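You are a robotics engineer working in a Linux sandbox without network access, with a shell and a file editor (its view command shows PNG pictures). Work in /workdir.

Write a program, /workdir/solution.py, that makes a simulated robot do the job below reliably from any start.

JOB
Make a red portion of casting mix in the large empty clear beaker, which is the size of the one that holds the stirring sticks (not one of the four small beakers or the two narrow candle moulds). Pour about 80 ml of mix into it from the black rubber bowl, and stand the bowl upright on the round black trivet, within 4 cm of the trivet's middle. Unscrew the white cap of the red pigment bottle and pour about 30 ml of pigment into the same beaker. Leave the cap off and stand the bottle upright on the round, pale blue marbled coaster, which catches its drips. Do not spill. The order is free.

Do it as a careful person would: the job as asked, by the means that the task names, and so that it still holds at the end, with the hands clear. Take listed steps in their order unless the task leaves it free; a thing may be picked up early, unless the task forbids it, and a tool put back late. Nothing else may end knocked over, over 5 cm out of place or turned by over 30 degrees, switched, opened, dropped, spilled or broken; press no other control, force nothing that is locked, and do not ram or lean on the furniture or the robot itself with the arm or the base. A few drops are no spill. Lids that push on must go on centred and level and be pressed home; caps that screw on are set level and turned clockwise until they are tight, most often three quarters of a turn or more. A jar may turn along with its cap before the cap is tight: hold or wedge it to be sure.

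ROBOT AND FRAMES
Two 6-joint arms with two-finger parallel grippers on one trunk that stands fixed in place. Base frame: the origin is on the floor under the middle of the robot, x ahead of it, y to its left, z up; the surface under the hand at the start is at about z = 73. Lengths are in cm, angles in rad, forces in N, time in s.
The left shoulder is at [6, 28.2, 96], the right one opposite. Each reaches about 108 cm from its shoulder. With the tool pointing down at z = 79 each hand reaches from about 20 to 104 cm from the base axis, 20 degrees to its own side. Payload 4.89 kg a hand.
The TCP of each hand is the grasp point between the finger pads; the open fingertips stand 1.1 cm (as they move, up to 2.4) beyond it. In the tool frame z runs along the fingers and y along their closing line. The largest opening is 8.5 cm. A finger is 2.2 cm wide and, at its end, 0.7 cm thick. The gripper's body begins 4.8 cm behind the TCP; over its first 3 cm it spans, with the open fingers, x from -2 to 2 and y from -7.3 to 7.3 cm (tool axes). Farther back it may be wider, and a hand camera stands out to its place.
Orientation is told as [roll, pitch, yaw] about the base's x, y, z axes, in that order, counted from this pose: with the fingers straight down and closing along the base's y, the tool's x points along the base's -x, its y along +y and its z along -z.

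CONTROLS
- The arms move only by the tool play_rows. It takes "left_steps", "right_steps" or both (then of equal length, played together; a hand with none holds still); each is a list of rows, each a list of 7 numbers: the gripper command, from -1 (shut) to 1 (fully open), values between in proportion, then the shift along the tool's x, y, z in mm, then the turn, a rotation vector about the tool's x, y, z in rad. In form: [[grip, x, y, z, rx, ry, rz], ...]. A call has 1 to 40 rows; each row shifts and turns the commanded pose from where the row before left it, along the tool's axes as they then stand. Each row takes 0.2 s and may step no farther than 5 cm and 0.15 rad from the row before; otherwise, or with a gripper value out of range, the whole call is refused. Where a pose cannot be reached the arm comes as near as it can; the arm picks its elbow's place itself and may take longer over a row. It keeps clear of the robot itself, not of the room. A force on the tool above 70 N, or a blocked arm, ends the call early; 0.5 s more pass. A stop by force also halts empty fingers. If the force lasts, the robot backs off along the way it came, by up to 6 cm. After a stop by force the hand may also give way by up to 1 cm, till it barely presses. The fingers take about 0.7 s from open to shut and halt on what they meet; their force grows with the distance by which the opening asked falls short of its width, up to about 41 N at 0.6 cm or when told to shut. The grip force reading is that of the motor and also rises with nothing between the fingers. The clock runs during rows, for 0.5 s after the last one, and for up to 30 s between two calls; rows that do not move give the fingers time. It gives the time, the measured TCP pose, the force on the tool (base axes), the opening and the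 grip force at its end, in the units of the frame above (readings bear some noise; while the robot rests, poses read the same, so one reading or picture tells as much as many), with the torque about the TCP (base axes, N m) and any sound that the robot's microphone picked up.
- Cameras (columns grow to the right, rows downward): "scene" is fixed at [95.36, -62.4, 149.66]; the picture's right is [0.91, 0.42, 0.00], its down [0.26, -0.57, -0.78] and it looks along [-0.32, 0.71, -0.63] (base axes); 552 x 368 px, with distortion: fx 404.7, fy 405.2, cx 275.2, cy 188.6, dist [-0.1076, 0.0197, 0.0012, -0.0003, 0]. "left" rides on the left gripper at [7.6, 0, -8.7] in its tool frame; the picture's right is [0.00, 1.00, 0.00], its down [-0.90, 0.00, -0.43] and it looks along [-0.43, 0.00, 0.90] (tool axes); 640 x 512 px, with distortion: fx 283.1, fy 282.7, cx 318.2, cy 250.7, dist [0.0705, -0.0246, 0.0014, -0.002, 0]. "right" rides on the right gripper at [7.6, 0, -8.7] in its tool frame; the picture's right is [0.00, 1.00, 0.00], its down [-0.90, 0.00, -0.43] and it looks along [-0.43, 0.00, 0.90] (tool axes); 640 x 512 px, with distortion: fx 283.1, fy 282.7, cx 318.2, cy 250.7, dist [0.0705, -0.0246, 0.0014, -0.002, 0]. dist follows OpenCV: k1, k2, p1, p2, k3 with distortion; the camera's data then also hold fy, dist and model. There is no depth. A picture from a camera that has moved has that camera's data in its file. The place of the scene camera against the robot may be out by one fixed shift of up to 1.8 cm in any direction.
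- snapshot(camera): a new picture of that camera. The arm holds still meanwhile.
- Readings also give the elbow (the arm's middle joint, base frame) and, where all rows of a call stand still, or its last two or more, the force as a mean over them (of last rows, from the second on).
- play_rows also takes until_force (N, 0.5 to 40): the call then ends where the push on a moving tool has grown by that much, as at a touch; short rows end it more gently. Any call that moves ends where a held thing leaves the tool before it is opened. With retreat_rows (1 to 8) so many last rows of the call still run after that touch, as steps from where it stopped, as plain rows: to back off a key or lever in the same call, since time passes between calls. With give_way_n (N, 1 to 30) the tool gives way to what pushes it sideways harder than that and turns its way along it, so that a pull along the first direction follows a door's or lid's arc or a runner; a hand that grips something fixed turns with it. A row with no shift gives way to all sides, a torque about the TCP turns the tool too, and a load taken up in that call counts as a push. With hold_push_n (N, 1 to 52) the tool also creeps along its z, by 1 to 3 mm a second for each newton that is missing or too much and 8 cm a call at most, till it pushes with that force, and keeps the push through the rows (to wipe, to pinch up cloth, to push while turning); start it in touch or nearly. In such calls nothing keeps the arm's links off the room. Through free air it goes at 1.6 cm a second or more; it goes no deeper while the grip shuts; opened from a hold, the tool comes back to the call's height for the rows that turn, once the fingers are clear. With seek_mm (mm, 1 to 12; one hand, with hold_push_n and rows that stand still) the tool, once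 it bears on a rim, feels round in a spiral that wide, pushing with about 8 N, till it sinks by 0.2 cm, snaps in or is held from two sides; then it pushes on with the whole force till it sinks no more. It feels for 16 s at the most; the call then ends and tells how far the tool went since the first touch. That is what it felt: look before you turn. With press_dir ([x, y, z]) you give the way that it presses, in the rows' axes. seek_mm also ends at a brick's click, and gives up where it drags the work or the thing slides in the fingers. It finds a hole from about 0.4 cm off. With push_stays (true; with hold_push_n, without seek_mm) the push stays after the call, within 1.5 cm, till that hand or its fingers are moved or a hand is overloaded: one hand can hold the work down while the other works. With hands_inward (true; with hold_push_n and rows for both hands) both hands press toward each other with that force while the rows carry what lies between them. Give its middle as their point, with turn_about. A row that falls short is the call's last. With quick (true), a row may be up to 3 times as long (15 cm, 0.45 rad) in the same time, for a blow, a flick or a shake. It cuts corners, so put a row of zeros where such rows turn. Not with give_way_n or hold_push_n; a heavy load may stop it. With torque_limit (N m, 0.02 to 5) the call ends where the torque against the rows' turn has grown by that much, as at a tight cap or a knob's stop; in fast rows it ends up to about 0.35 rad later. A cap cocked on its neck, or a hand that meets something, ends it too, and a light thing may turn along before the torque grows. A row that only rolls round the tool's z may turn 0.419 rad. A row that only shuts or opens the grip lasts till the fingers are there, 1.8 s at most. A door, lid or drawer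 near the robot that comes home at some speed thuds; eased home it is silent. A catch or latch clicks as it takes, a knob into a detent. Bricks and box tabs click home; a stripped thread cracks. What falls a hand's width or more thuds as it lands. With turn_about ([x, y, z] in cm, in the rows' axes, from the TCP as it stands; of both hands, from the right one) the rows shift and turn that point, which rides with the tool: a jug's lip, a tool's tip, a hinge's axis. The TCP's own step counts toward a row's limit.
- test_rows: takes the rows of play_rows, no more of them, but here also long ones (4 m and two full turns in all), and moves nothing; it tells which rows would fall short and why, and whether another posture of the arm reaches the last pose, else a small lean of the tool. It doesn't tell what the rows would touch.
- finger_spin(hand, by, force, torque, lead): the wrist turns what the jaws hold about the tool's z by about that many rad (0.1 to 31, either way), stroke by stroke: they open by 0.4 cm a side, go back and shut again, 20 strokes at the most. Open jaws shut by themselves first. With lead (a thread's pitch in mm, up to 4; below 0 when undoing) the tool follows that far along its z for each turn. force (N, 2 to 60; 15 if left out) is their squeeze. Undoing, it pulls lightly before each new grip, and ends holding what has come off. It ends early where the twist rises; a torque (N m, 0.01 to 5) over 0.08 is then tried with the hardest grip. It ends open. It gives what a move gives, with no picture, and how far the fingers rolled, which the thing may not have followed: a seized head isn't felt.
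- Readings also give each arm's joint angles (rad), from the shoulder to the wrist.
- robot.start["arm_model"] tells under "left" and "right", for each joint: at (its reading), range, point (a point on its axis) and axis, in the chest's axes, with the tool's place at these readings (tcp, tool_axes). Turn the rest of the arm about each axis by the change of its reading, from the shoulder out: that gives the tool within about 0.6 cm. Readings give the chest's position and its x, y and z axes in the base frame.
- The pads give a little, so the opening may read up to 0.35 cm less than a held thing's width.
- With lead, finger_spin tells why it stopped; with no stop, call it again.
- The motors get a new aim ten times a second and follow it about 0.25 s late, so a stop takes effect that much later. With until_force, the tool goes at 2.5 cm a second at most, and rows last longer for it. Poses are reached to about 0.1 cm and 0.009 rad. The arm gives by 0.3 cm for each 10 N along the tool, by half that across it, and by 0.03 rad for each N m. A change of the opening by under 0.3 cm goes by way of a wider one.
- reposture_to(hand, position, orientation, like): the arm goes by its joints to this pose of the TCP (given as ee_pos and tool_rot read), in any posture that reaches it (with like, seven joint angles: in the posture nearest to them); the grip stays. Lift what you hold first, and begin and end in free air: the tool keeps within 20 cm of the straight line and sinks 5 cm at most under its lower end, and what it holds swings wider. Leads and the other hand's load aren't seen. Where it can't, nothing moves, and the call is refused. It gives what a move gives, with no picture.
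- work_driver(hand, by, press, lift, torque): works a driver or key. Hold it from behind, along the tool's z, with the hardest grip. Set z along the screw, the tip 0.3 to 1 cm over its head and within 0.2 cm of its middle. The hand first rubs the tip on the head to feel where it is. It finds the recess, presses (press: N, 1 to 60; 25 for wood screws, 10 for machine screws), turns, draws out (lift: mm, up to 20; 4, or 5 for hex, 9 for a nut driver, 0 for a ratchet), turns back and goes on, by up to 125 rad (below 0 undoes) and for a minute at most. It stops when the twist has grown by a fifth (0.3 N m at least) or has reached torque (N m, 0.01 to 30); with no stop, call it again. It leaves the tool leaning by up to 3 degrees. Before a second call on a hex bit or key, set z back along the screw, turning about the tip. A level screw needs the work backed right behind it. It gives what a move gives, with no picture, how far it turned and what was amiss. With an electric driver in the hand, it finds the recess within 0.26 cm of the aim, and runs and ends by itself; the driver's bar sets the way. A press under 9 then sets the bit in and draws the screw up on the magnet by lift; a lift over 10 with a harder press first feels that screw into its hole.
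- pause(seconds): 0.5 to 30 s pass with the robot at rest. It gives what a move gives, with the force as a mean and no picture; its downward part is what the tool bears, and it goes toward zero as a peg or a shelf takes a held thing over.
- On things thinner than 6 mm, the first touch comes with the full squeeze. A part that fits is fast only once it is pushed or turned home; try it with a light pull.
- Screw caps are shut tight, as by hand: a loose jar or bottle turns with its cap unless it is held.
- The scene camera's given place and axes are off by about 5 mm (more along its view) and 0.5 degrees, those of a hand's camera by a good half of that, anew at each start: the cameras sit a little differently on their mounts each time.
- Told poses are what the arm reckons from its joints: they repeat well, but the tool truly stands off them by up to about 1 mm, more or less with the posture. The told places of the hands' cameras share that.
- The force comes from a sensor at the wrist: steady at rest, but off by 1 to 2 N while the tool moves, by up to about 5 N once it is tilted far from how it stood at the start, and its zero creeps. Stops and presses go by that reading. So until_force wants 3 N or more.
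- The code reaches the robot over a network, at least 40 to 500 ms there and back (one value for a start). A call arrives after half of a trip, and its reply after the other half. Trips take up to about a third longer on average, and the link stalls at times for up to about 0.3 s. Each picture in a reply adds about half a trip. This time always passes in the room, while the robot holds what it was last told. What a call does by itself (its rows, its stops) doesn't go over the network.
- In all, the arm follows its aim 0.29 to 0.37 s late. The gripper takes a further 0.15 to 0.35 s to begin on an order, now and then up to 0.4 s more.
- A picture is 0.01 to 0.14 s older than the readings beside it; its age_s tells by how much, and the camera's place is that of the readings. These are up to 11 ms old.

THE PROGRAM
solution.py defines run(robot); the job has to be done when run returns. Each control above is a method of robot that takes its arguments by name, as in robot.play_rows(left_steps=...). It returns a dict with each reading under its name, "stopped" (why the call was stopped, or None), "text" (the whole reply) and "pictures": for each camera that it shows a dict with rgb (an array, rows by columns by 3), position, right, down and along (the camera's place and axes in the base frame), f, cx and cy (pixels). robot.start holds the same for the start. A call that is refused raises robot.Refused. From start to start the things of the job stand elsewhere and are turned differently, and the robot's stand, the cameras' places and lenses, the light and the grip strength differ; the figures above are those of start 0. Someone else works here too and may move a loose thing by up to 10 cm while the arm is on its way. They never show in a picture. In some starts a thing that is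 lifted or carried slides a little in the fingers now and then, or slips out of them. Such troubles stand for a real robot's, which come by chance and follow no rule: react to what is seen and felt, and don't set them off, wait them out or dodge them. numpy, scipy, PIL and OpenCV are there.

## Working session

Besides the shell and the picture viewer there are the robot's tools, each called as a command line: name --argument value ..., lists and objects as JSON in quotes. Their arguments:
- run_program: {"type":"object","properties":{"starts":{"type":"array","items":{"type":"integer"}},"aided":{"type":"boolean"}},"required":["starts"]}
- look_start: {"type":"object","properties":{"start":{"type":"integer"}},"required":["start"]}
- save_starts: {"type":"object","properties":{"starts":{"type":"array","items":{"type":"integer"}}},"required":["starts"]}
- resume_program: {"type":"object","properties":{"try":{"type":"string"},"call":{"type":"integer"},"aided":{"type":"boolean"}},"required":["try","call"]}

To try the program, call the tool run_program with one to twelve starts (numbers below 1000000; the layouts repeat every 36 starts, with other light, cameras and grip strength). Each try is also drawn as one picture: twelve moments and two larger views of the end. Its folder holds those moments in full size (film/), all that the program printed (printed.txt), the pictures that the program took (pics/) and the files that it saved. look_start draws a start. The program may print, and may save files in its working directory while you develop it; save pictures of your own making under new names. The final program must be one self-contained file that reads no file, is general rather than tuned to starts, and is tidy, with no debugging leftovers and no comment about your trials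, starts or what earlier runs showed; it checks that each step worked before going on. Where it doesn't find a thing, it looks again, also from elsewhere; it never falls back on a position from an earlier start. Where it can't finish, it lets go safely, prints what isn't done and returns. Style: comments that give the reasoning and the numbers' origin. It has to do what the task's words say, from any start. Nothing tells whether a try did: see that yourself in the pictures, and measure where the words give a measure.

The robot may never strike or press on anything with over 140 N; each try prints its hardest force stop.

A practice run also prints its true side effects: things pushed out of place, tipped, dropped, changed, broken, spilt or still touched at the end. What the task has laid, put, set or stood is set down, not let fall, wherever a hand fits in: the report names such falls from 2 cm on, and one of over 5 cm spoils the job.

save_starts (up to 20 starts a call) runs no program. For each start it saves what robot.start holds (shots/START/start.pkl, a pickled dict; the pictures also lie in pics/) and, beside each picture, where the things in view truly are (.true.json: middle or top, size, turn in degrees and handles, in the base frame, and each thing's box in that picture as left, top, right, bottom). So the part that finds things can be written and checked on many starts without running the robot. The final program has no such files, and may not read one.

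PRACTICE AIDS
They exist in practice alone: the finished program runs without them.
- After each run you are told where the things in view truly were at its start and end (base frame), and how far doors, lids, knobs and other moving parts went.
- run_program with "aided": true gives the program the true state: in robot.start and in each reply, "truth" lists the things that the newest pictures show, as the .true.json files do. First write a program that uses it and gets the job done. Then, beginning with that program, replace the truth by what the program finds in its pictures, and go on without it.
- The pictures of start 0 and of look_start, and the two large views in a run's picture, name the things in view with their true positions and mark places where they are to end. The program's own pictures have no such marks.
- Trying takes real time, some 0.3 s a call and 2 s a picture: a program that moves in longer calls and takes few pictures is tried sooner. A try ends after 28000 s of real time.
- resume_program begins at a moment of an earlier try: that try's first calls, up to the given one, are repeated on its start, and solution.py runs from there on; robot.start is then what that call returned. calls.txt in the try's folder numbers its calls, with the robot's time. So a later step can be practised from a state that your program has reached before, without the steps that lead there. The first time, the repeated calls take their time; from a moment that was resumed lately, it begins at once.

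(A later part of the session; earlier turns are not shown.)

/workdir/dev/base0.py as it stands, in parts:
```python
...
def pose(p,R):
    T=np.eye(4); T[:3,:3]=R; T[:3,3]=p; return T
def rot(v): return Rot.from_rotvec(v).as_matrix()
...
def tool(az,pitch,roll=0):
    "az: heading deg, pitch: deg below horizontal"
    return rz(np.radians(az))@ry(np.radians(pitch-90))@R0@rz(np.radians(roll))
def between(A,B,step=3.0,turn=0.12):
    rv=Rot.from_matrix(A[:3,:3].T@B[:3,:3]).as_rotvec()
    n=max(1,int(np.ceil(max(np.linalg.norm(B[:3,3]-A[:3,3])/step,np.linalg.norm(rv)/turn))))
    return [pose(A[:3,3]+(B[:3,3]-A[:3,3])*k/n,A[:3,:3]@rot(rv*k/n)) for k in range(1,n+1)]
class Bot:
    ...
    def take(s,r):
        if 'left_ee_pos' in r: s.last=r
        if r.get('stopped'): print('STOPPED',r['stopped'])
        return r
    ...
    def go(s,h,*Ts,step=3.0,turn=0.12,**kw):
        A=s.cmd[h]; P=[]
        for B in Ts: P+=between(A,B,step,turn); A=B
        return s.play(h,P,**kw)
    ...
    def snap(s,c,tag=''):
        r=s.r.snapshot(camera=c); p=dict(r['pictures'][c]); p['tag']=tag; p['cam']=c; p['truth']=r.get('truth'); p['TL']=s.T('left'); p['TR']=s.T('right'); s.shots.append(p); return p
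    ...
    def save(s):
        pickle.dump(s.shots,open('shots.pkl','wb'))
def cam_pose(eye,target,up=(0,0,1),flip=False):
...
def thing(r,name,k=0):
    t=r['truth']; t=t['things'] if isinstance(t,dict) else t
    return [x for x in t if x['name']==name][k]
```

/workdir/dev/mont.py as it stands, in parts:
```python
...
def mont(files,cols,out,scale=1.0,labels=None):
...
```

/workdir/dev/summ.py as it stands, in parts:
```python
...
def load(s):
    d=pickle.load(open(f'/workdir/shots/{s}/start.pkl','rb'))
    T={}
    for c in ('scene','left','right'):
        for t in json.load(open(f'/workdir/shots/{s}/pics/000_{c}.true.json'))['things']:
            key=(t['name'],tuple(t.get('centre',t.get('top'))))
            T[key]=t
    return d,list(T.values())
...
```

View /workdir/dev/m.png

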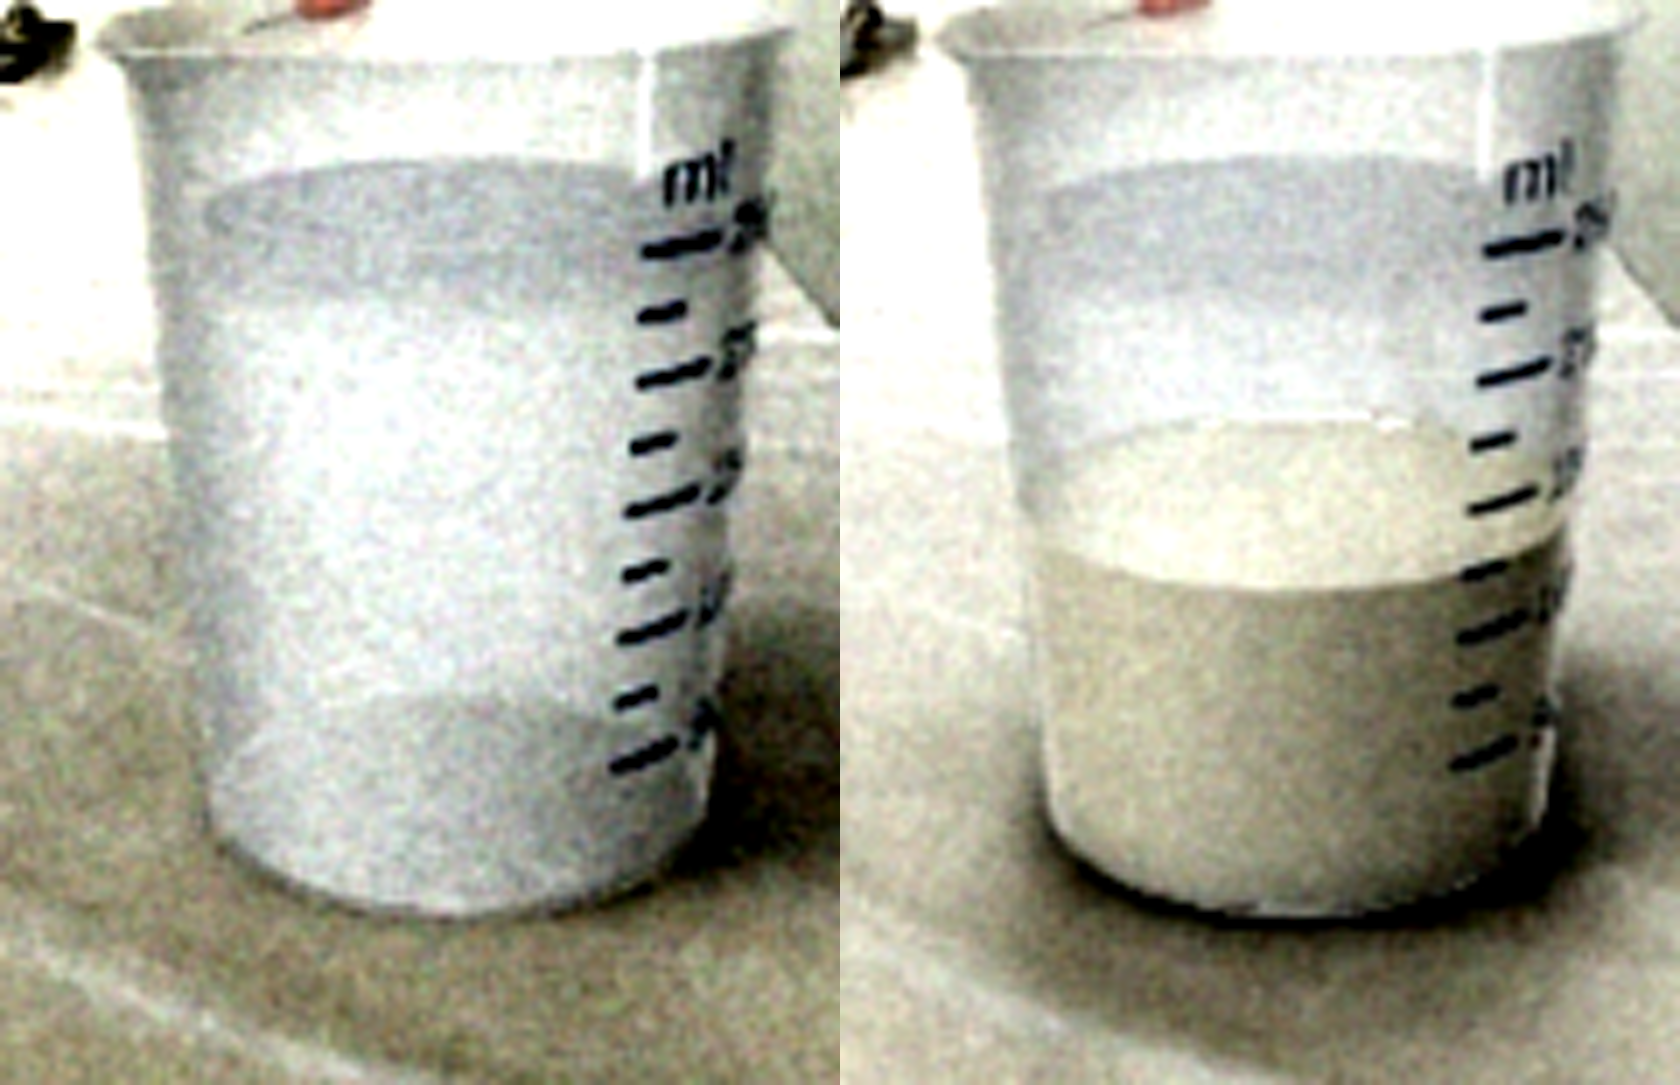

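View /workdir/dev/m2.png

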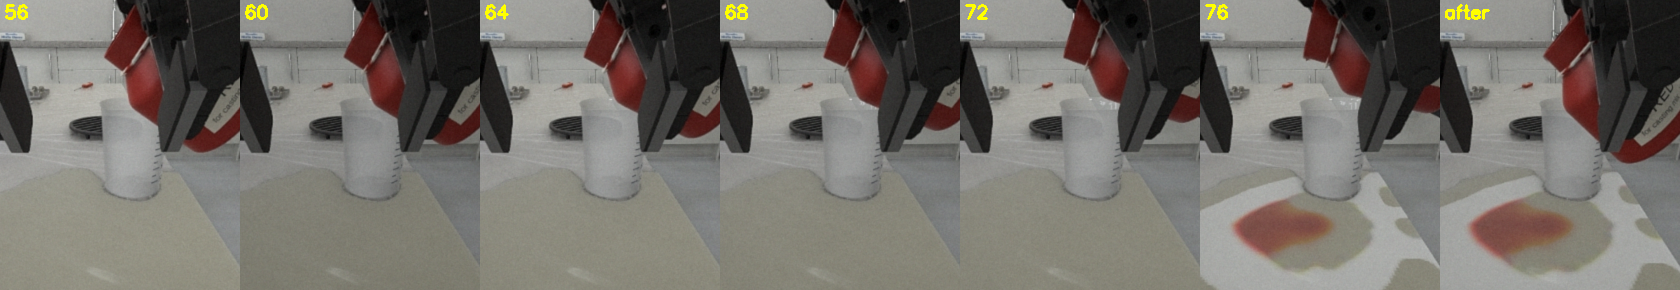

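```bash
cd /workdir/dev; cat > t3.py <<'E'
from cam import *; from show import *; from summ import *
ims=[]
for s,c in ((1,'right'),(1,'left'),(20,'right'),(29,'left'),(10,'scene'),(31,'scene')):
    d,T=load(s); p=d['pictures'][c]; im=cv2.GaussianBlur(p['rgb'].astype(np.float32),(0,0),1.5)+8
    L=np.log(im); ch=L[...,2]-(L[...,0]+L[...,1])/2
    m=np.median(ch[(im.mean(-1)>80)])
    ims+= [p['rgb'][...,::-1].copy(), cv2.cvtColor(np.clip(128+(ch-m)*1200,0,255).astype(np.uint8),cv2.COLOR_GRAY2BGR)]
mont(ims,4,'m.png',0.75)
E
python3 t3.py
```

```text
(no output)
```

View /workdir/dev/m.png

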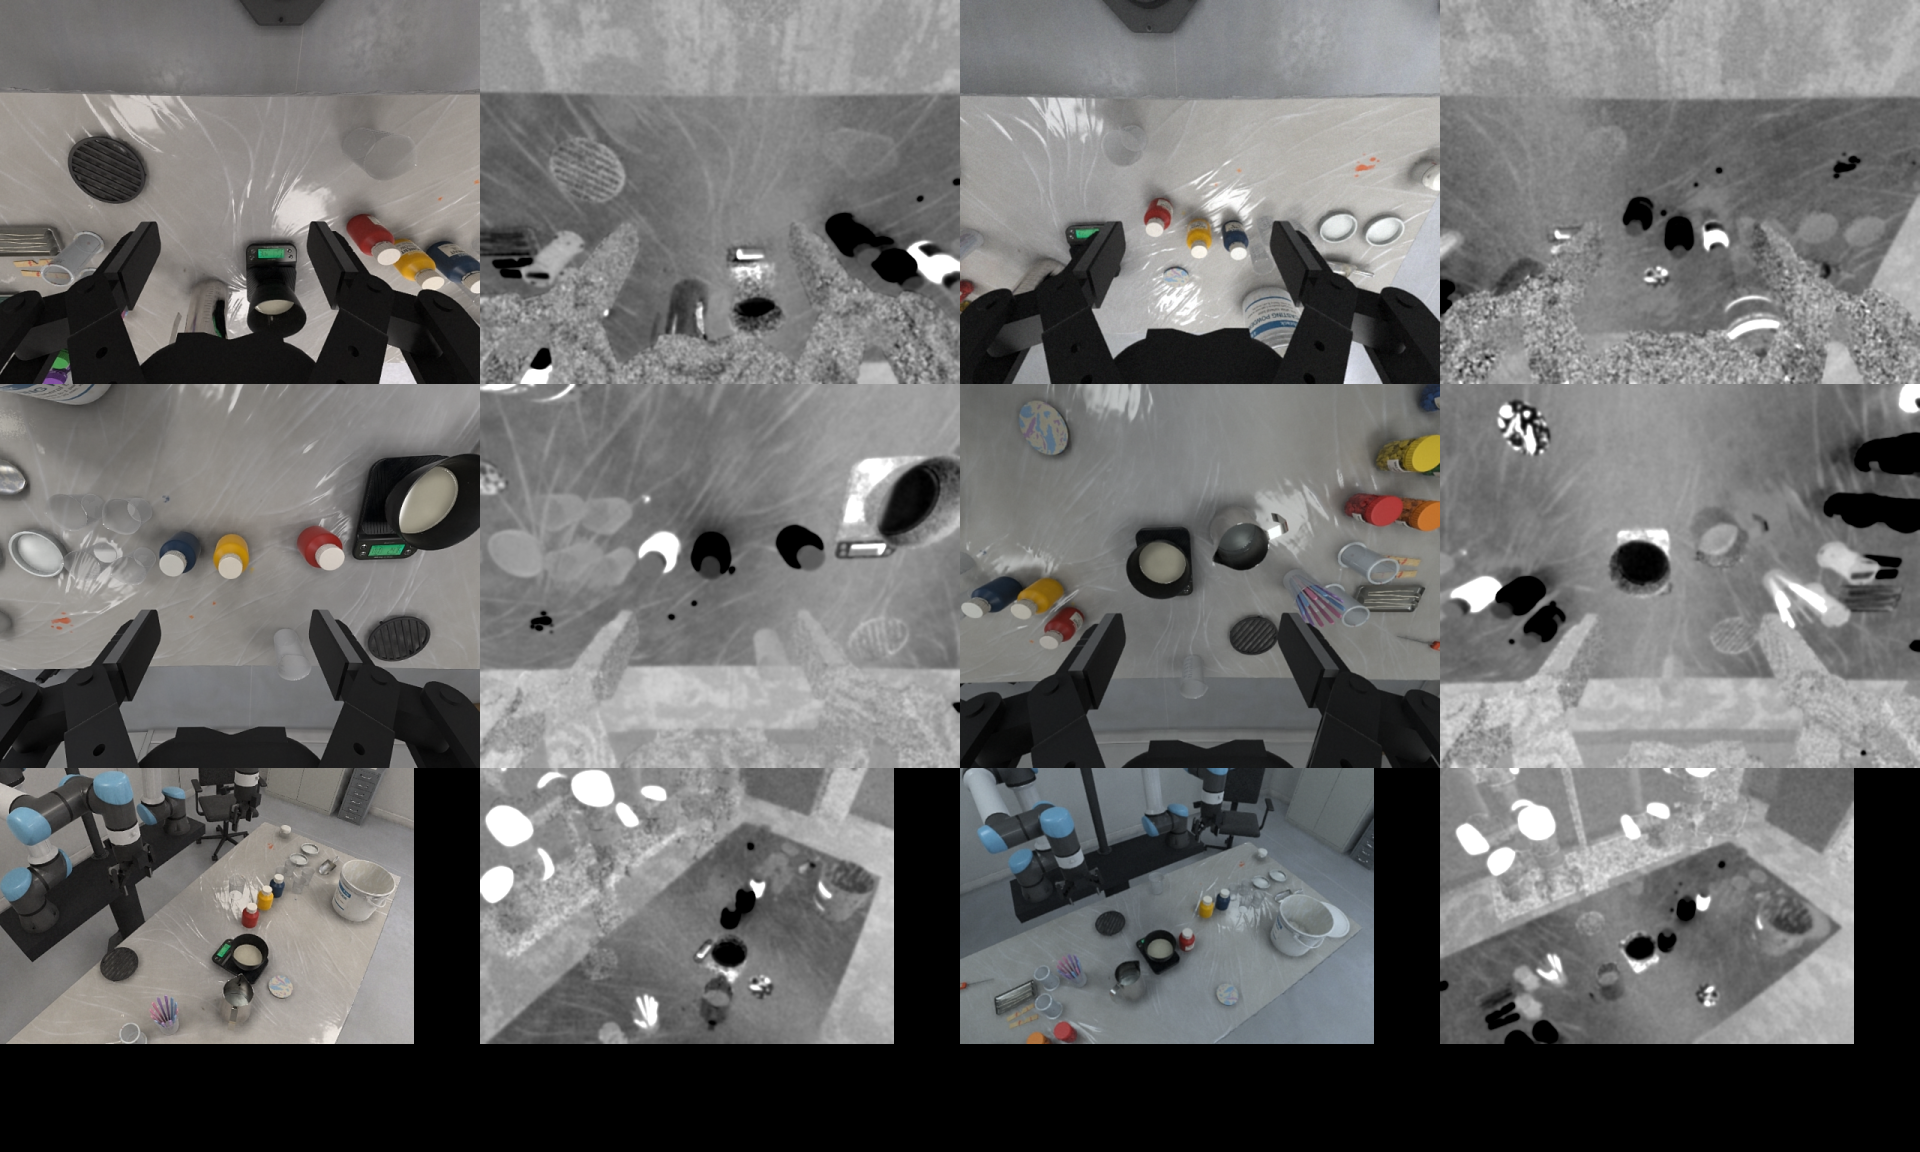

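```bash
cd /workdir/dev; cat > exp/e5.py <<'E'
def both(b,L,R):
    n=max(len(between(b.cmd['left'],L,4.5,.14)),len(between(b.cmd['right'],R,4.5,.14)))
    kw={}
    for h,B in (('left',L),('right',R)):
        A=b.T(h); rv=Rot.from_matrix(A[:3,:3].T@B[:3,:3]).as_rotvec()
        P=[pose(A[:3,3]+(B[:3,3]-A[:3,3])*k/n,A[:3,:3]@rot(rv*k/n)) for k in range(n+1)]
        rows=[]
        for a,c in zip(P,P[1:]):
            D=np.linalg.inv(a)@c; rows.append([1.,*map(float,D[:3,3]*10),*map(float,Rot.from_matrix(D[:3,:3]).as_rotvec())])
        kw[h+'_steps']=rows; b.cmd[h]=B
    b.take(b.r.play_rows(**kw))
def run(robot):
    b=Bot(robot); t=time.time()
    for x,y,az in ((36,20,-25),(48,36,40),(64,14,0),(82,32,-70),(84,16,25)):
        both(b,pose([x,y,105],tool(az,90)),pose([x,-y,105],tool(-az,90)))
        print([(np.linalg.inv(b.cmd[h])@b.T(h))[:3,3].round(2) for h in ('left','right')],b.last['left_joint angles'],b.last['right_joint angles'])
        b.snap('left','survey'); p=b.snap('right','survey')
    K=np.array(thing(p,'large beaker')['centre'])
    both(b,pose([55,35,108],tool(0,90)),pose([55,-35,108],tool(0,90)))
    for h,s in (('left',1),('right',-1)):
        d=K[:2]-[6,42*s]; d/=np.linalg.norm(d)
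        b.go(h,cam_pose([*(K[:2]-20*d),99],K),step=4.5,turn=.14); b.snap(h,'beaker')
        if h=='left': b.go(h,pose([55,35*s,108],tool(0,90)),step=4.5,turn=.14)
    b.save(); print('real',time.time()-t)
E
cat base0.py exp/e5.py > ../solution.py
```

```text
(no output)
```

run_program --starts '[1,2,8,10,15,20,22,26,29,30,31,33]' --aided true

```text
start 1: the program ran to its end; ended at 30 s after 21 calls; force stops 0; side effects: none; picture: runs/007_start1/film.png
truly, at the start (base frame, cm): rubber mixing bowl middle [92.2, -9.6, 80.3], turned -88.0 degrees; large beaker middle [55.8, 6.1, 77.9], turned -106.0 degrees; trivet top [61.4, -44.5, 74.4], turned -121.0 degrees; pigment bottle middle [75.1, 10.8, 78.0], turned -139.0 degrees; blue marbled coaster middle [101.4, 14.0, 73.5], turned 8.0 degrees; red pigment cap middle [75.1, 10.8, 82.5], turned -139.0 degrees; trivet middle [61.4, -44.5, 73.7], turned -121.0 degrees; power button middle [81.8, -14.4, 74.8], slid to -0.0 (shut 0.0, open 0.1); tare button middle [83.4, -14.7, 75.1], slid to -0.0 (shut 0.0, open 0.1); timer button middle [81.5, -5.6, 74.8], slid to -0.0 (shut 0.0, open 0.1); yellow pigment cap middle [82.0, 21.5, 82.5], turned -80.0 degrees
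truly, at the end (base frame, cm): rubber mixing bowl middle [92.2, -9.6, 80.3], turned -88.0 degrees; large beaker middle [55.8, 6.1, 77.9], turned -106.0 degrees; trivet top [61.4, -44.5, 74.4], turned -121.0 degrees; pigment bottle middle [75.1, 10.8, 78.0], turned -139.0 degrees; blue marbled coaster middle [101.4, 14.0, 73.5], turned 8.0 degrees; red pigment cap middle [75.1, 10.8, 82.5], turned -139.0 degrees; blue pigment cap middle [82.5, 31.5, 82.5], turned -95.0 degrees; timer button middle [81.5, -5.6, 74.8], slid to -0.0 (shut 0.0, open 0.1); unit button middle [83.1, -5.2, 75.1], slid to -0.0 (shut 0.0, open 0.1); yellow pigment cap middle [82.0, 21.5, 82.5], turned -80.0 degrees; power button middle [81.8, -14.4, 74.8], slid to -0.0 (shut 0.0, open 0.1); small beaker middle [79.9, 40.8, 76.7], turned -80.0 degrees; tare button middle [83.4, -14.7, 75.1], slid to -0.0 (shut 0.0, open 0.1); pigment bottle middle [82.5, 31.5, 78.0], turned -95.0 degrees; small beaker middle [81.1, 48.8, 76.7], turned -105.0 degrees; pigment bottle middle [82.0, 21.5, 78.0], turned -80.0 degrees
truly, parts that move: power button slides from 0 (shut) to 1 (open) mm: -0 at the start, -0 to -0 on the way, -0 at the end; tare button slides from 0 (shut) to 1 (open) mm: -0 at the start, -0 to -0 on the way, -0 at the end; timer button slides from 0 (shut) to 1 (open) mm: -0 at the start, -0 to -0 on the way, -0 at the end; unit button slides from 0 (shut) to 1 (open) mm: -0 at the start, -0 to -0 on the way, -0 at the end
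[array([-0.04,  0.02, -0.04]), array([0.01, 0.04, 0.02])] [0.265, -0.332, 0.0, 2.082, 1.751, 1.571, -0.175] [0.265, -0.333, 0.0, 2.084, 1.754, 1.573, -0.171]
[array([0.05, 0.14, 0.11]), array([-0.02,  0.01,  0.  ])] [-0.185, -0.19, 0.0, 1.983, 1.789, 1.566, 0.515] [-0.183, -0.187, 0.0, 1.977, 1.784, 1.564, 0.517]
[array([-0.16,  0.09,  0.14]), array([0.06, 0.  , 0.23])] [0.241, 0.349, 0.0, 1.396, 1.745, 1.578, 0.244] [0.243, 0.347, 0.0, 1.4, 1.745, 1.578, 0.239]
[array([ 0.04, -0.05,  0.07]), array([ 0.04,  0.01, -0.07])] [-0.045, 0.668, 0.0, 0.908, 1.571, 1.571, -1.265] [-0.045, 0.668, 0.0, 0.904, 1.569, 1.573, -1.267]
[array([-0.02, -0.04,  0.  ]), array([-0.01,  0.08, -0.07])] [0.157, 0.862, 0.0, 0.567, 1.431, 1.567, 0.595] [0.159, 0.86, 0.0, 0.569, 1.436, 1.573, 0.599]
real 33.11482763290405

start 2: the program ran to its end; ended at 27 s after 21 calls; force stops 0; side effects: none; picture: runs/007_start2/film.png
truly, at the start (base frame, cm): rubber mixing bowl middle [67.2, -4.6, 80.3], turned -88.0 degrees; large beaker middle [28.9, 2.8, 77.9], turned -58.0 degrees; trivet top [33.9, -16.1, 74.4], turned -7.0 degrees; pigment bottle middle [49.3, -7.1, 78.0], turned 6.0 degrees; blue marbled coaster middle [87.9, 15.1, 73.5], turned -138.0 degrees; yellow pigment cap middle [57.0, 26.5, 82.5], turned -80.0 degrees; red pigment cap middle [49.3, -7.1, 82.5], turned 6.0 degrees; pigment bottle middle [57.0, 26.5, 78.0], turned -80.0 degrees; blue pigment cap middle [57.5, 36.5, 82.5], turned -95.0 degrees; stirring stick middle [57.8, -36.2, 80.4], turned -143.0 degrees; stirring stick middle [59.1, -35.7, 80.4], turned -173.0 degrees; stirring stick middle [56.9, -37.5, 80.4], turned -111.0 degrees; unit button middle [58.1, -0.2, 75.1], slid to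 -0.0 (shut 0.0, open 0.1); stirring stick middle [60.5, -35.9, 80.4], turned 158.0 degrees; stirring stick middle [56.8, -38.9, 80.4], turned -81.0 degrees; stirring stick middle [61.7, -36.8, 80.4], turned 128.0 degrees
truly, at the end (base frame, cm): rubber mixing bowl middle [67.2, -4.6, 80.3], turned -88.0 degrees; large beaker middle [28.9, 2.8, 77.9], turned -58.0 degrees; trivet top [33.9, -16.1, 74.4], turned -7.0 degrees; pigment bottle middle [49.3, -7.1, 78.0], turned 6.0 degrees; blue marbled coaster middle [87.9, 15.1, 73.5], turned -138.0 degrees; trivet middle [33.9, -16.1, 73.7], turned -7.0 degrees; blue pigment cap middle [57.5, 36.5, 82.5], turned -95.0 degrees; yellow pigment cap middle [57.0, 26.5, 82.5], turned -80.0 degrees; red pigment cap middle [49.3, -7.1, 82.5], turned 6.0 degrees; pigment bottle middle [57.5, 36.5, 78.0], turned -95.0 degrees; pigment bottle middle [57.0, 26.5, 78.0], turned -80.0 degrees; small beaker middle [54.9, 45.8, 76.7], turned -80.0 degrees; small beaker middle [64.9, 44.8, 76.7], turned -65.0 degrees; small beaker middle [56.1, 53.8, 76.7], turned -105.0 degrees; power button middle [56.8, -9.4, 74.8], slid to -0.0 (shut 0.0, open 0.1); timer button middle [56.5, -0.6, 74.8], slid to -0.0 (shut 0.0, open 0.1)
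truly, parts that move: unit button slides from 0 (shut) to 1 (open) mm: -0 at the start, -0 to -0 on the way, -0 at the end; tare button slides from 0 (shut) to 1 (open) mm: -0 at the start, -0 to -0 on the way, -0 at the end; power button slides from 0 (shut) to 1 (open) mm: -0 at the start, -0 to -0 on the way, -0 at the end; pail handle turns from 122 (shut) to 0 (open) degrees: 122 at the start, 122 to 122 on the way, 122 at the end; timer button slides from 0 (shut) to 1 (open) mm: -0 at the start, -0 to -0 on the way, -0 at the end
[array([0.01, 0.04, 0.01]), array([-0.02,  0.05, -0.01])] [0.265, -0.333, 0.0, 2.084, 1.752, 1.573, -0.168] [0.265, -0.332, 0.0, 2.08, 1.747, 1.571, -0.173]
[array([ 0.  , -0.08,  0.  ]), array([-0.01, -0.06, -0.01])] [-0.178, -0.188, 0.0, 1.979, 1.791, 1.571, 0.518] [-0.183, -0.192, 0.0, 1.981, 1.791, 1.567, 0.52]
[array([ 0.07, -0.06,  0.09]), array([0.03, 0.07, 0.08])] [0.244, 0.349, 0.0, 1.396, 1.742, 1.578, 0.243] [0.243, 0.347, 0.0, 1.4, 1.744, 1.573, 0.243]
[array([0.07, 0.01, 0.16]), array([ 0.02, -0.02, -0.09])] [-0.047, 0.667, 0.0, 0.913, 1.578, 1.567, -1.269] [-0.047, 0.665, 0.0, 0.909, 1.576, 1.566, -1.272]
[array([-0.04, -0.06, -0.03]), array([-0.01,  0.04,  0.07])] [0.157, 0.873, 0.0, 0.546, 1.414, 1.569, 0.599] [0.161, 0.869, 0.0, 0.555, 1.421, 1.578, 0.6]
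  off left [0.37 0.18 0.11] 0.01
  off right [ 0.31 -0.07 -0.18] 0.007
real 38.20779323577881

start 8: the program ran to its end; ended at 35 s after 21 calls; force stops 0; side effects: none; picture: runs/007_start8/film.png
truly, at the start (base frame, cm): rubber mixing bowl middle [87.2, -4.6, 80.3], turned -88.0 degrees; large beaker middle [63.9, 6.9, 77.9], turned -58.0 degrees; trivet top [63.2, -25.7, 74.4], turned -1.0 degrees; pigment bottle middle [67.6, 17.4, 78.0], turned 92.0 degrees; blue marbled coaster middle [101.9, 23.5, 73.5], turned -113.0 degrees; red pigment cap middle [67.6, 17.4, 82.5], turned 92.0 degrees; yellow pigment cap middle [77.0, 26.5, 82.5], turned -80.0 degrees; trivet middle [63.2, -25.7, 73.7], turned -1.0 degrees; blue pigment cap middle [77.5, 36.5, 82.5], turned -95.0 degrees; stirring stick middle [77.8, -36.2, 80.4], turned -143.0 degrees; stirring stick middle [76.9, -37.5, 80.4], turned -111.0 degrees; stirring stick middle [76.8, -38.9, 80.4], turned -81.0 degrees; pigment bottle middle [77.0, 26.5, 78.0], turned -80.0 degrees; stirring stick middle [79.1, -35.7, 80.4], turned -174.0 degrees; stirring stick middle [77.4, -40.3, 80.4], turned -50.0 degrees; stirring stick middle [80.5, -36.0, 80.4], turned 158.0 degrees
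truly, at the end (base frame, cm): rubber mixing bowl middle [87.2, -4.6, 80.3], turned -88.0 degrees; large beaker middle [63.9, 6.9, 77.9], turned -58.0 degrees; trivet top [63.2, -25.7, 74.4], turned -1.0 degrees; pigment bottle middle [67.6, 17.4, 78.0], turned 92.0 degrees; blue marbled coaster middle [101.9, 23.5, 73.5], turned -113.0 degrees; red pigment cap middle [67.6, 17.4, 82.5], turned 92.0 degrees; timer button middle [76.5, -0.6, 74.8], slid to -0.0 (shut 0.0, open 0.1); unit button middle [78.1, -0.2, 75.1], slid to -0.0 (shut 0.0, open 0.1); power button middle [76.8, -9.4, 74.8], slid to -0.0 (shut 0.0, open 0.1); tare button middle [78.4, -9.7, 75.1], slid to -0.0 (shut 0.0, open 0.1); trivet middle [63.2, -25.7, 73.7], turned -1.0 degrees; blue pigment cap middle [77.5, 36.5, 82.5], turned -95.0 degrees; yellow pigment cap middle [77.0, 26.5, 82.5], turned -80.0 degrees; digital scale middle [84.5, -4.7, 74.3], turned -88.0 degrees; ribbed scale mat middle [87.4, -4.6, 75.8], turned -88.0 degrees; pigment bottle middle [77.0, 26.5, 78.0], turned -80.0 degrees
truly, parts that move: power button slides from 0 (shut) to 1 (open) mm: -0 at the start, -0 to -0 on the way, -0 at the end; tare button slides from 0 (shut) to 1 (open) mm: -0 at the start, -0 to -0 on the way, -0 at the end; timer button slides from 0 (shut) to 1 (open) mm: -0 at the start, -0 to -0 on the way, -0 at the end; unit button slides from 0 (shut) to 1 (open) mm: -0 at the start, -0 to -0 on the way, -0 at the end
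[array([ 0.05, -0.04, -0.04]), array([ 0.01,  0.04, -0.05])] [0.264, -0.335, 0.0, 2.084, 1.751, 1.569, -0.175] [0.265, -0.332, 0.0, 2.08, 1.747, 1.571, -0.171]
[array([-0.1 , -0.02,  0.09]), array([-0.04, -0.07,  0.02])] [-0.182, -0.188, 0.0, 1.983, 1.796, 1.567, 0.515] [-0.183, -0.188, 0.0, 1.979, 1.787, 1.567, 0.515]
[array([0.01, 0.01, 0.16]), array([-0.01,  0.07,  0.05])] [0.239, 0.347, 0.0, 1.4, 1.744, 1.571, 0.239] [0.243, 0.346, 0.0, 1.401, 1.749, 1.573, 0.244]
[array([ 0.06, -0.04, -0.11]), array([ 0.03, -0.03, -0.12])] [-0.045, 0.663, 0.0, 0.915, 1.581, 1.571, -1.265] [-0.045, 0.668, 0.0, 0.901, 1.567, 1.571, -1.269]
[array([ 0.01, -0.  ,  0.12]), array([0.01, 0.07, 0.08])] [0.161, 0.869, 0.0, 0.555, 1.419, 1.578, 0.592] [0.161, 0.862, 0.0, 0.569, 1.435, 1.574, 0.597]
real 34.817370891571045

start 10: the program ran to its end; ended at 27 s after 21 calls; force stops 0; side effects: none; picture: runs/007_start10/film.png
truly, at the start (base frame, cm): rubber mixing bowl middle [82.2, -4.6, 80.3], turned -88.0 degrees; large beaker middle [58.3, 24.2, 77.9], turned -39.0 degrees; trivet top [44.4, -33.6, 74.4], turned -82.0 degrees; pigment bottle middle [72.1, 14.0, 78.0], turned -110.0 degrees; blue marbled coaster middle [96.9, -4.5, 73.5], turned -46.0 degrees; yellow pigment cap middle [72.0, 26.5, 82.5], turned -80.0 degrees; red pigment cap middle [72.1, 14.0, 82.5], turned -110.0 degrees; blue pigment cap middle [72.5, 36.5, 82.5], turned -95.0 degrees; pigment bottle middle [72.0, 26.5, 78.0], turned -80.0 degrees; trivet middle [44.4, -33.6, 73.7], turned -82.0 degrees; pigment bottle middle [72.5, 36.5, 78.0], turned -95.0 degrees; stirring stick middle [72.8, -36.2, 80.4], turned -143.0 degrees; stirring stick middle [71.9, -37.5, 80.4],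 turned -111.0 degrees; stirring stick middle [74.1, -35.7, 80.4], turned -174.0 degrees; stirring stick middle [71.8, -38.9, 80.4], turned -81.0 degrees; stirring stick middle [75.5, -36.0, 80.4], turned 158.0 degrees
truly, at the end (base frame, cm): rubber mixing bowl middle [82.2, -4.6, 80.3], turned -88.0 degrees; large beaker middle [58.3, 24.2, 77.9], turned -39.0 degrees; trivet top [44.4, -33.6, 74.4], turned -82.0 degrees; pigment bottle middle [72.1, 14.0, 78.0], turned -110.0 degrees; blue marbled coaster middle [96.9, -4.5, 73.5], turned -46.0 degrees; red pigment cap middle [72.1, 14.0, 82.5], turned -110.0 degrees; yellow pigment cap middle [72.0, 26.5, 82.5], turned -80.0 degrees; pigment bottle middle [72.0, 26.5, 78.0], turned -80.0 degrees; blue pigment cap middle [72.5, 36.5, 82.5], turned -95.0 degrees; timer button middle [71.5, -0.6, 74.8], slid to -0.0 (shut 0.0, open 0.1); unit button middle [73.1, -0.2, 75.1], slid to -0.0 (shut 0.0, open 0.1); pigment bottle middle [72.5, 36.5, 78.0], turned -95.0 degrees; small beaker middle [70.0, 45.8, 76.7], turned -80.0 degrees; digital scale middle [79.5, -4.7, 74.3], turned -88.0 degrees; small beaker middle [71.1, 53.8, 76.7], turned -105.0 degrees; ribbed scale mat middle [82.4, -4.6, 75.8], turned -88.0 degrees
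truly, parts that move: power button slides from 0 (shut) to 1 (open) mm: -0 at the start, -0 to -0 on the way, -0 at the end; tare button slides from 0 (shut) to 1 (open) mm: -0 at the start, -0 to -0 on the way, -0 at the end; timer button slides from 0 (shut) to 1 (open) mm: -0 at the start, -0 to -0 on the way, -0 at the end; unit button slides from 0 (shut) to 1 (open) mm: -0 at the start, -0 to -0 on the way, -0 at the end
[array([0.03, 0.01, 0.02]), array([-0.02, -0.01, -0.07])] [0.265, -0.333, 0.0, 2.084, 1.752, 1.573, -0.171] [0.267, -0.332, 0.0, 2.08, 1.747, 1.574, -0.169]
[array([0.  , 0.01, 0.04]), array([-0.03,  0.05,  0.11])] [-0.18, -0.188, 0.0, 1.979, 1.791, 1.571, 0.517] [-0.182, -0.187, 0.0, 1.981, 1.791, 1.567, 0.515]
[array([-0.1 , -0.09, -0.03]), array([0.05, 0.04, 0.  ])] [0.243, 0.349, 0.0, 1.395, 1.744, 1.574, 0.246] [0.243, 0.344, 0.0, 1.403, 1.749, 1.573, 0.246]
[array([ 0.  , -0.03,  0.09]), array([-0.07, -0.01,  0.07])] [-0.045, 0.67, 0.0, 0.904, 1.567, 1.567, -1.271] [-0.045, 0.67, 0.0, 0.902, 1.569, 1.567, -1.269]
[array([-0.01,  0.  ,  0.02]), array([0.03, 0.01, 0.03])] [0.159, 0.867, 0.0, 0.559, 1.422, 1.573, 0.59] [0.161, 0.862, 0.0, 0.567, 1.431, 1.576, 0.597]
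  off left [ 0.04 -0.22  0.18] 0.007
  off left [ 0.11 -0.14  0.17] 0.007
real 37.8480007648468

start 15: the program ran to its end; ended at 29 s after 21 calls; force stops 0; side effects: none; picture: runs/007_start15/film.png
truly, at the start (base frame, cm): rubber mixing bowl middle [57.8, 9.6, 80.3], turned 92.0 degrees; large beaker middle [91.1, -13.1, 77.9], turned -109.0 degrees; trivet top [91.3, 11.8, 74.4], turned 89.0 degrees; pigment bottle middle [64.0, -6.1, 78.0], turned 46.0 degrees; blue marbled coaster middle [33.4, -16.4, 73.5], turned 70.0 degrees; yellow pigment cap middle [68.0, -21.5, 82.5], turned 100.0 degrees; blue pigment cap middle [67.5, -31.5, 82.5], turned 85.0 degrees; steel measuring jug middle [51.2, 27.2, 79.9], turned 114.0 degrees; red pigment cap middle [64.0, -6.1, 82.5], turned 46.0 degrees; ribbed scale mat middle [57.6, 9.5, 75.8], turned 92.0 degrees; pigment bottle middle [68.0, -21.5, 78.0], turned 100.0 degrees; pigment bottle middle [67.5, -31.5, 78.0], turned 85.0 degrees; digital scale middle [60.5, 9.7, 74.3], turned 92.0 degrees; stirring stick middle [64.5, 40.9, 80.4], turned -22.0 degrees; tare button middle [66.6, 14.7, 75.1], slid to -0.0 (shut 0.0, open 0.1); stirring stick middle [63.3, 41.8, 80.4], turned -52.0 degrees
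truly, at the end (base frame, cm): rubber mixing bowl middle [57.8, 9.6, 80.3], turned 92.0 degrees; large beaker middle [91.1, -13.1, 77.9], turned -109.0 degrees; trivet top [91.3, 11.8, 74.4], turned 89.0 degrees; pigment bottle middle [64.0, -6.1, 78.0], turned 46.0 degrees; blue marbled coaster middle [33.4, -16.4, 73.5], turned 70.0 degrees; yellow pigment cap middle [68.0, -21.5, 82.5], turned 100.0 degrees; pigment bottle middle [68.0, -21.5, 78.0], turned 100.0 degrees; red pigment cap middle [64.0, -6.1, 82.5], turned 46.0 degrees; blue pigment cap middle [67.5, -31.5, 82.5], turned 85.0 degrees; pigment bottle middle [67.5, -31.5, 78.0], turned 85.0 degrees; stirring stick middle [64.5, 40.9, 80.4], turned -22.0 degrees; stirring stick middle [65.9, 40.7, 80.4], turned 7.0 degrees; stirring stick middle [62.9, 44.4, 80.4], turned -110.0 degrees; stirring stick middle [67.2, 41.2, 80.4], turned 37.0 degrees; stirring stick middle [63.8, 45.7, 80.4], turned -142.0 degrees; steel measuring jug middle [51.2, 27.2, 79.9], turned 114.0 degrees
truly, parts that move: tare button slides from 0 (shut) to 1 (open) mm: -0 at the start, -0 to -0 on the way, -0 at the end; pail handle turns from 122 (shut) to 0 (open) degrees: 122 at the start, 122 to 122 on the way, 122 at the end; power button slides from 0 (shut) to 1 (open) mm: -0 at the start, -0 to -0 on the way, -0 at the end; unit button slides from 0 (shut) to 1 (open) mm: -0 at the start, -0 to -0 on the way, -0 at the end; timer button slides from 0 (shut) to 1 (open) mm: -0 at the start, -0 to -0 on the way, -0 at the end
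[array([-0.01,  0.03,  0.01]), array([ 0.02, -0.05, -0.05])] [0.262, -0.333, 0.0, 2.082, 1.751, 1.567, -0.173] [0.264, -0.333, 0.0, 2.08, 1.747, 1.571, -0.171]
[array([ 0.06, -0.03,  0.  ]), array([ 0.09,  0.04, -0.01])] [-0.176, -0.188, 0.0, 1.979, 1.789, 1.574, 0.517] [-0.178, -0.192, 0.0, 1.981, 1.792, 1.569, 0.517]
[array([-0.11,  0.07, -0.02]), array([-0.07, -0.01,  0.  ])] [0.239, 0.347, 0.0, 1.396, 1.744, 1.573, 0.244] [0.241, 0.347, 0.0, 1.396, 1.742, 1.571, 0.241]
[array([0.02, 0.03, 0.01]), array([ 0.04, -0.06,  0.  ])] [-0.047, 0.668, 0.0, 0.908, 1.573, 1.567, -1.267] [-0.047, 0.667, 0.0, 0.908, 1.576, 1.567, -1.267]
[array([-0.01, -0.07, -0.02]), array([-0.03,  0.06, -0.03])] [0.161, 0.867, 0.0, 0.555, 1.422, 1.576, 0.597] [0.161, 0.862, 0.0, 0.565, 1.431, 1.576, 0.595]
  off left [0.02 0.05 0.15] 0.012
real 43.49052572250366

start 20: the program ran to its end; ended at 28 s after 21 calls; force stops 0; side effects: none; picture: runs/007_start20/film.png
truly, at the start (base frame, cm): rubber mixing bowl middle [57.8, 9.6, 80.3], turned 92.0 degrees; large beaker middle [92.5, -7.9, 77.9], turned 35.0 degrees; trivet top [92.0, 20.3, 74.4], turned 24.0 degrees; pigment bottle middle [66.3, -4.4, 78.0], turned 108.0 degrees; blue marbled coaster middle [29.6, -15.0, 73.5], turned -121.0 degrees; yellow pigment cap middle [68.0, -21.5, 82.5], turned 100.0 degrees; blue pigment cap middle [67.5, -31.5, 82.5], turned 85.0 degrees; red pigment cap middle [66.3, -4.4, 82.5], turned 108.0 degrees; pigment bottle middle [68.0, -21.5, 78.0], turned 100.0 degrees; pigment bottle middle [67.5, -31.5, 78.0], turned 85.0 degrees; steel measuring jug middle [51.2, 27.2, 79.9], turned 114.0 degrees; stirring stick middle [64.5, 40.9, 80.4], turned -22.0 degrees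; stirring stick middle [63.3, 41.8, 80.4], turned -52.0 degrees; small beaker middle [60.1, -39.8, 76.7], turned 115.0 degrees; stirring stick middle [65.9, 40.7, 80.4], turned 7.0 degrees; stirring stick middle [62.8, 43.1, 80.4], turned -81.0 degrees
truly, at the end (base frame, cm): rubber mixing bowl middle [57.8, 9.6, 80.3], turned 92.0 degrees; large beaker middle [92.5, -7.9, 77.9], turned 35.0 degrees; trivet top [92.0, 20.3, 74.4], turned 24.0 degrees; pigment bottle middle [66.3, -4.4, 78.0], turned 108.0 degrees; blue marbled coaster middle [29.6, -15.0, 73.5], turned -121.0 degrees; red pigment cap middle [66.3, -4.4, 82.5], turned 108.0 degrees; pigment bottle middle [68.0, -21.5, 78.0], turned 100.0 degrees; stirring stick middle [63.3, 41.8, 80.4], turned -52.0 degrees; timer button middle [68.5, 5.6, 74.8], slid to -0.0 (shut 0.0, open 0.1); stirring stick middle [64.5, 40.9, 80.4], turned -22.0 degrees; stirring stick middle [62.8, 43.1, 80.4], turned -81.0 degrees; stirring stick middle [62.9, 44.4, 80.4], turned -110.0 degrees; pigment bottle middle [67.5, -31.5, 78.0], turned 85.0 degrees; stirring stick middle [67.2, 41.2, 80.4], turned 37.0 degrees; stirring stick middle [63.8, 45.7, 80.4], turned -142.0 degrees; steel measuring jug middle [51.2, 27.2, 79.9], turned 114.0 degrees
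truly, parts that move: pail handle turns from 122 (shut) to 0 (open) degrees: 122 at the start, 122 to 122 on the way, 122 at the end; tare button slides from 0 (shut) to 1 (open) mm: -0 at the start, -0 to -0 on the way, -0 at the end; power button slides from 0 (shut) to 1 (open) mm: -0 at the start, -0 to -0 on the way, -0 at the end; unit button slides from 0 (shut) to 1 (open) mm: -0 at the start, -0 to -0 on the way, -0 at the end; timer button slides from 0 (shut) to 1 (open) mm: -0 at the start, -0 to -0 on the way, -0 at the end
[array([ 0.01,  0.04, -0.02]), array([ 0.02,  0.02, -0.05])] [0.267, -0.332, 0.0, 2.08, 1.749, 1.576, -0.171] [0.264, -0.333, 0.0, 2.082, 1.749, 1.569, -0.173]
[array([0.01, 0.03, 0.08]), array([-0.02,  0.04,  0.01])] [-0.185, -0.188, 0.0, 1.979, 1.784, 1.562, 0.511] [-0.178, -0.187, 0.0, 1.979, 1.791, 1.573, 0.515]
[array([-0.04, -0.1 ,  0.1 ]), array([-0.18, -0.01, -0.03])] [0.244, 0.351, 0.0, 1.393, 1.738, 1.58, 0.246] [0.239, 0.349, 0.0, 1.395, 1.745, 1.573, 0.243]
[array([0.11, 0.06, 0.  ]), array([ 0.13,  0.07, -0.03])] [-0.047, 0.663, 0.0, 0.918, 1.585, 1.569, -1.267] [-0.047, 0.663, 0.0, 0.915, 1.578, 1.569, -1.267]
[array([ 0.07,  0.03, -0.01]), array([-0.  , -0.05,  0.04])] [0.159, 0.864, 0.0, 0.56, 1.422, 1.573, 0.597] [0.161, 0.864, 0.0, 0.562, 1.426, 1.578, 0.602]
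  off left [-0.1  -0.02 -0.12] 0.009
  off left [-0.15  0.07  0.08] 0.007
real 42.36500000953674

start 22: the program ran to its end; ended at 31 s after 21 calls; force stops 0; side effects: none; picture: runs/007_start22/film.png
truly, at the start (base frame, cm): rubber mixing bowl middle [82.2, -9.6, 80.3], turned -88.0 degrees; large beaker middle [44.2, -7.6, 77.9], turned -138.0 degrees; trivet top [51.4, -27.0, 74.4], turned -173.0 degrees; pigment bottle middle [62.7, -6.7, 78.0], turned -155.0 degrees; blue marbled coaster middle [105.4, 4.9, 73.5], turned -93.0 degrees; stirring stick middle [71.8, -43.9, 80.4], turned -81.0 degrees; stirring stick middle [71.9, -42.5, 80.4], turned -111.0 degrees; stirring stick middle [72.4, -45.3, 80.4], turned -50.0 degrees; stirring stick middle [72.8, -41.2, 80.4], turned -143.0 degrees; stirring stick middle [73.5, -46.1, 80.4], turned -21.0 degrees; stirring stick middle [74.1, -40.7, 80.4], turned -173.0 degrees; stirring stick middle [74.9, -46.2, 80.4], turned 8.0 degrees; stirring stick middle [75.5, -40.9, 80.4], turned 158.0 degrees; stirring stick middle [76.2, -45.7, 80.4], turned 38.0 degrees; stirring stick middle [76.7, -41.8, 80.4], turned 128.0 degrees; stirring stick middle [77.1, -44.4, 80.4], turned 70.0 degrees
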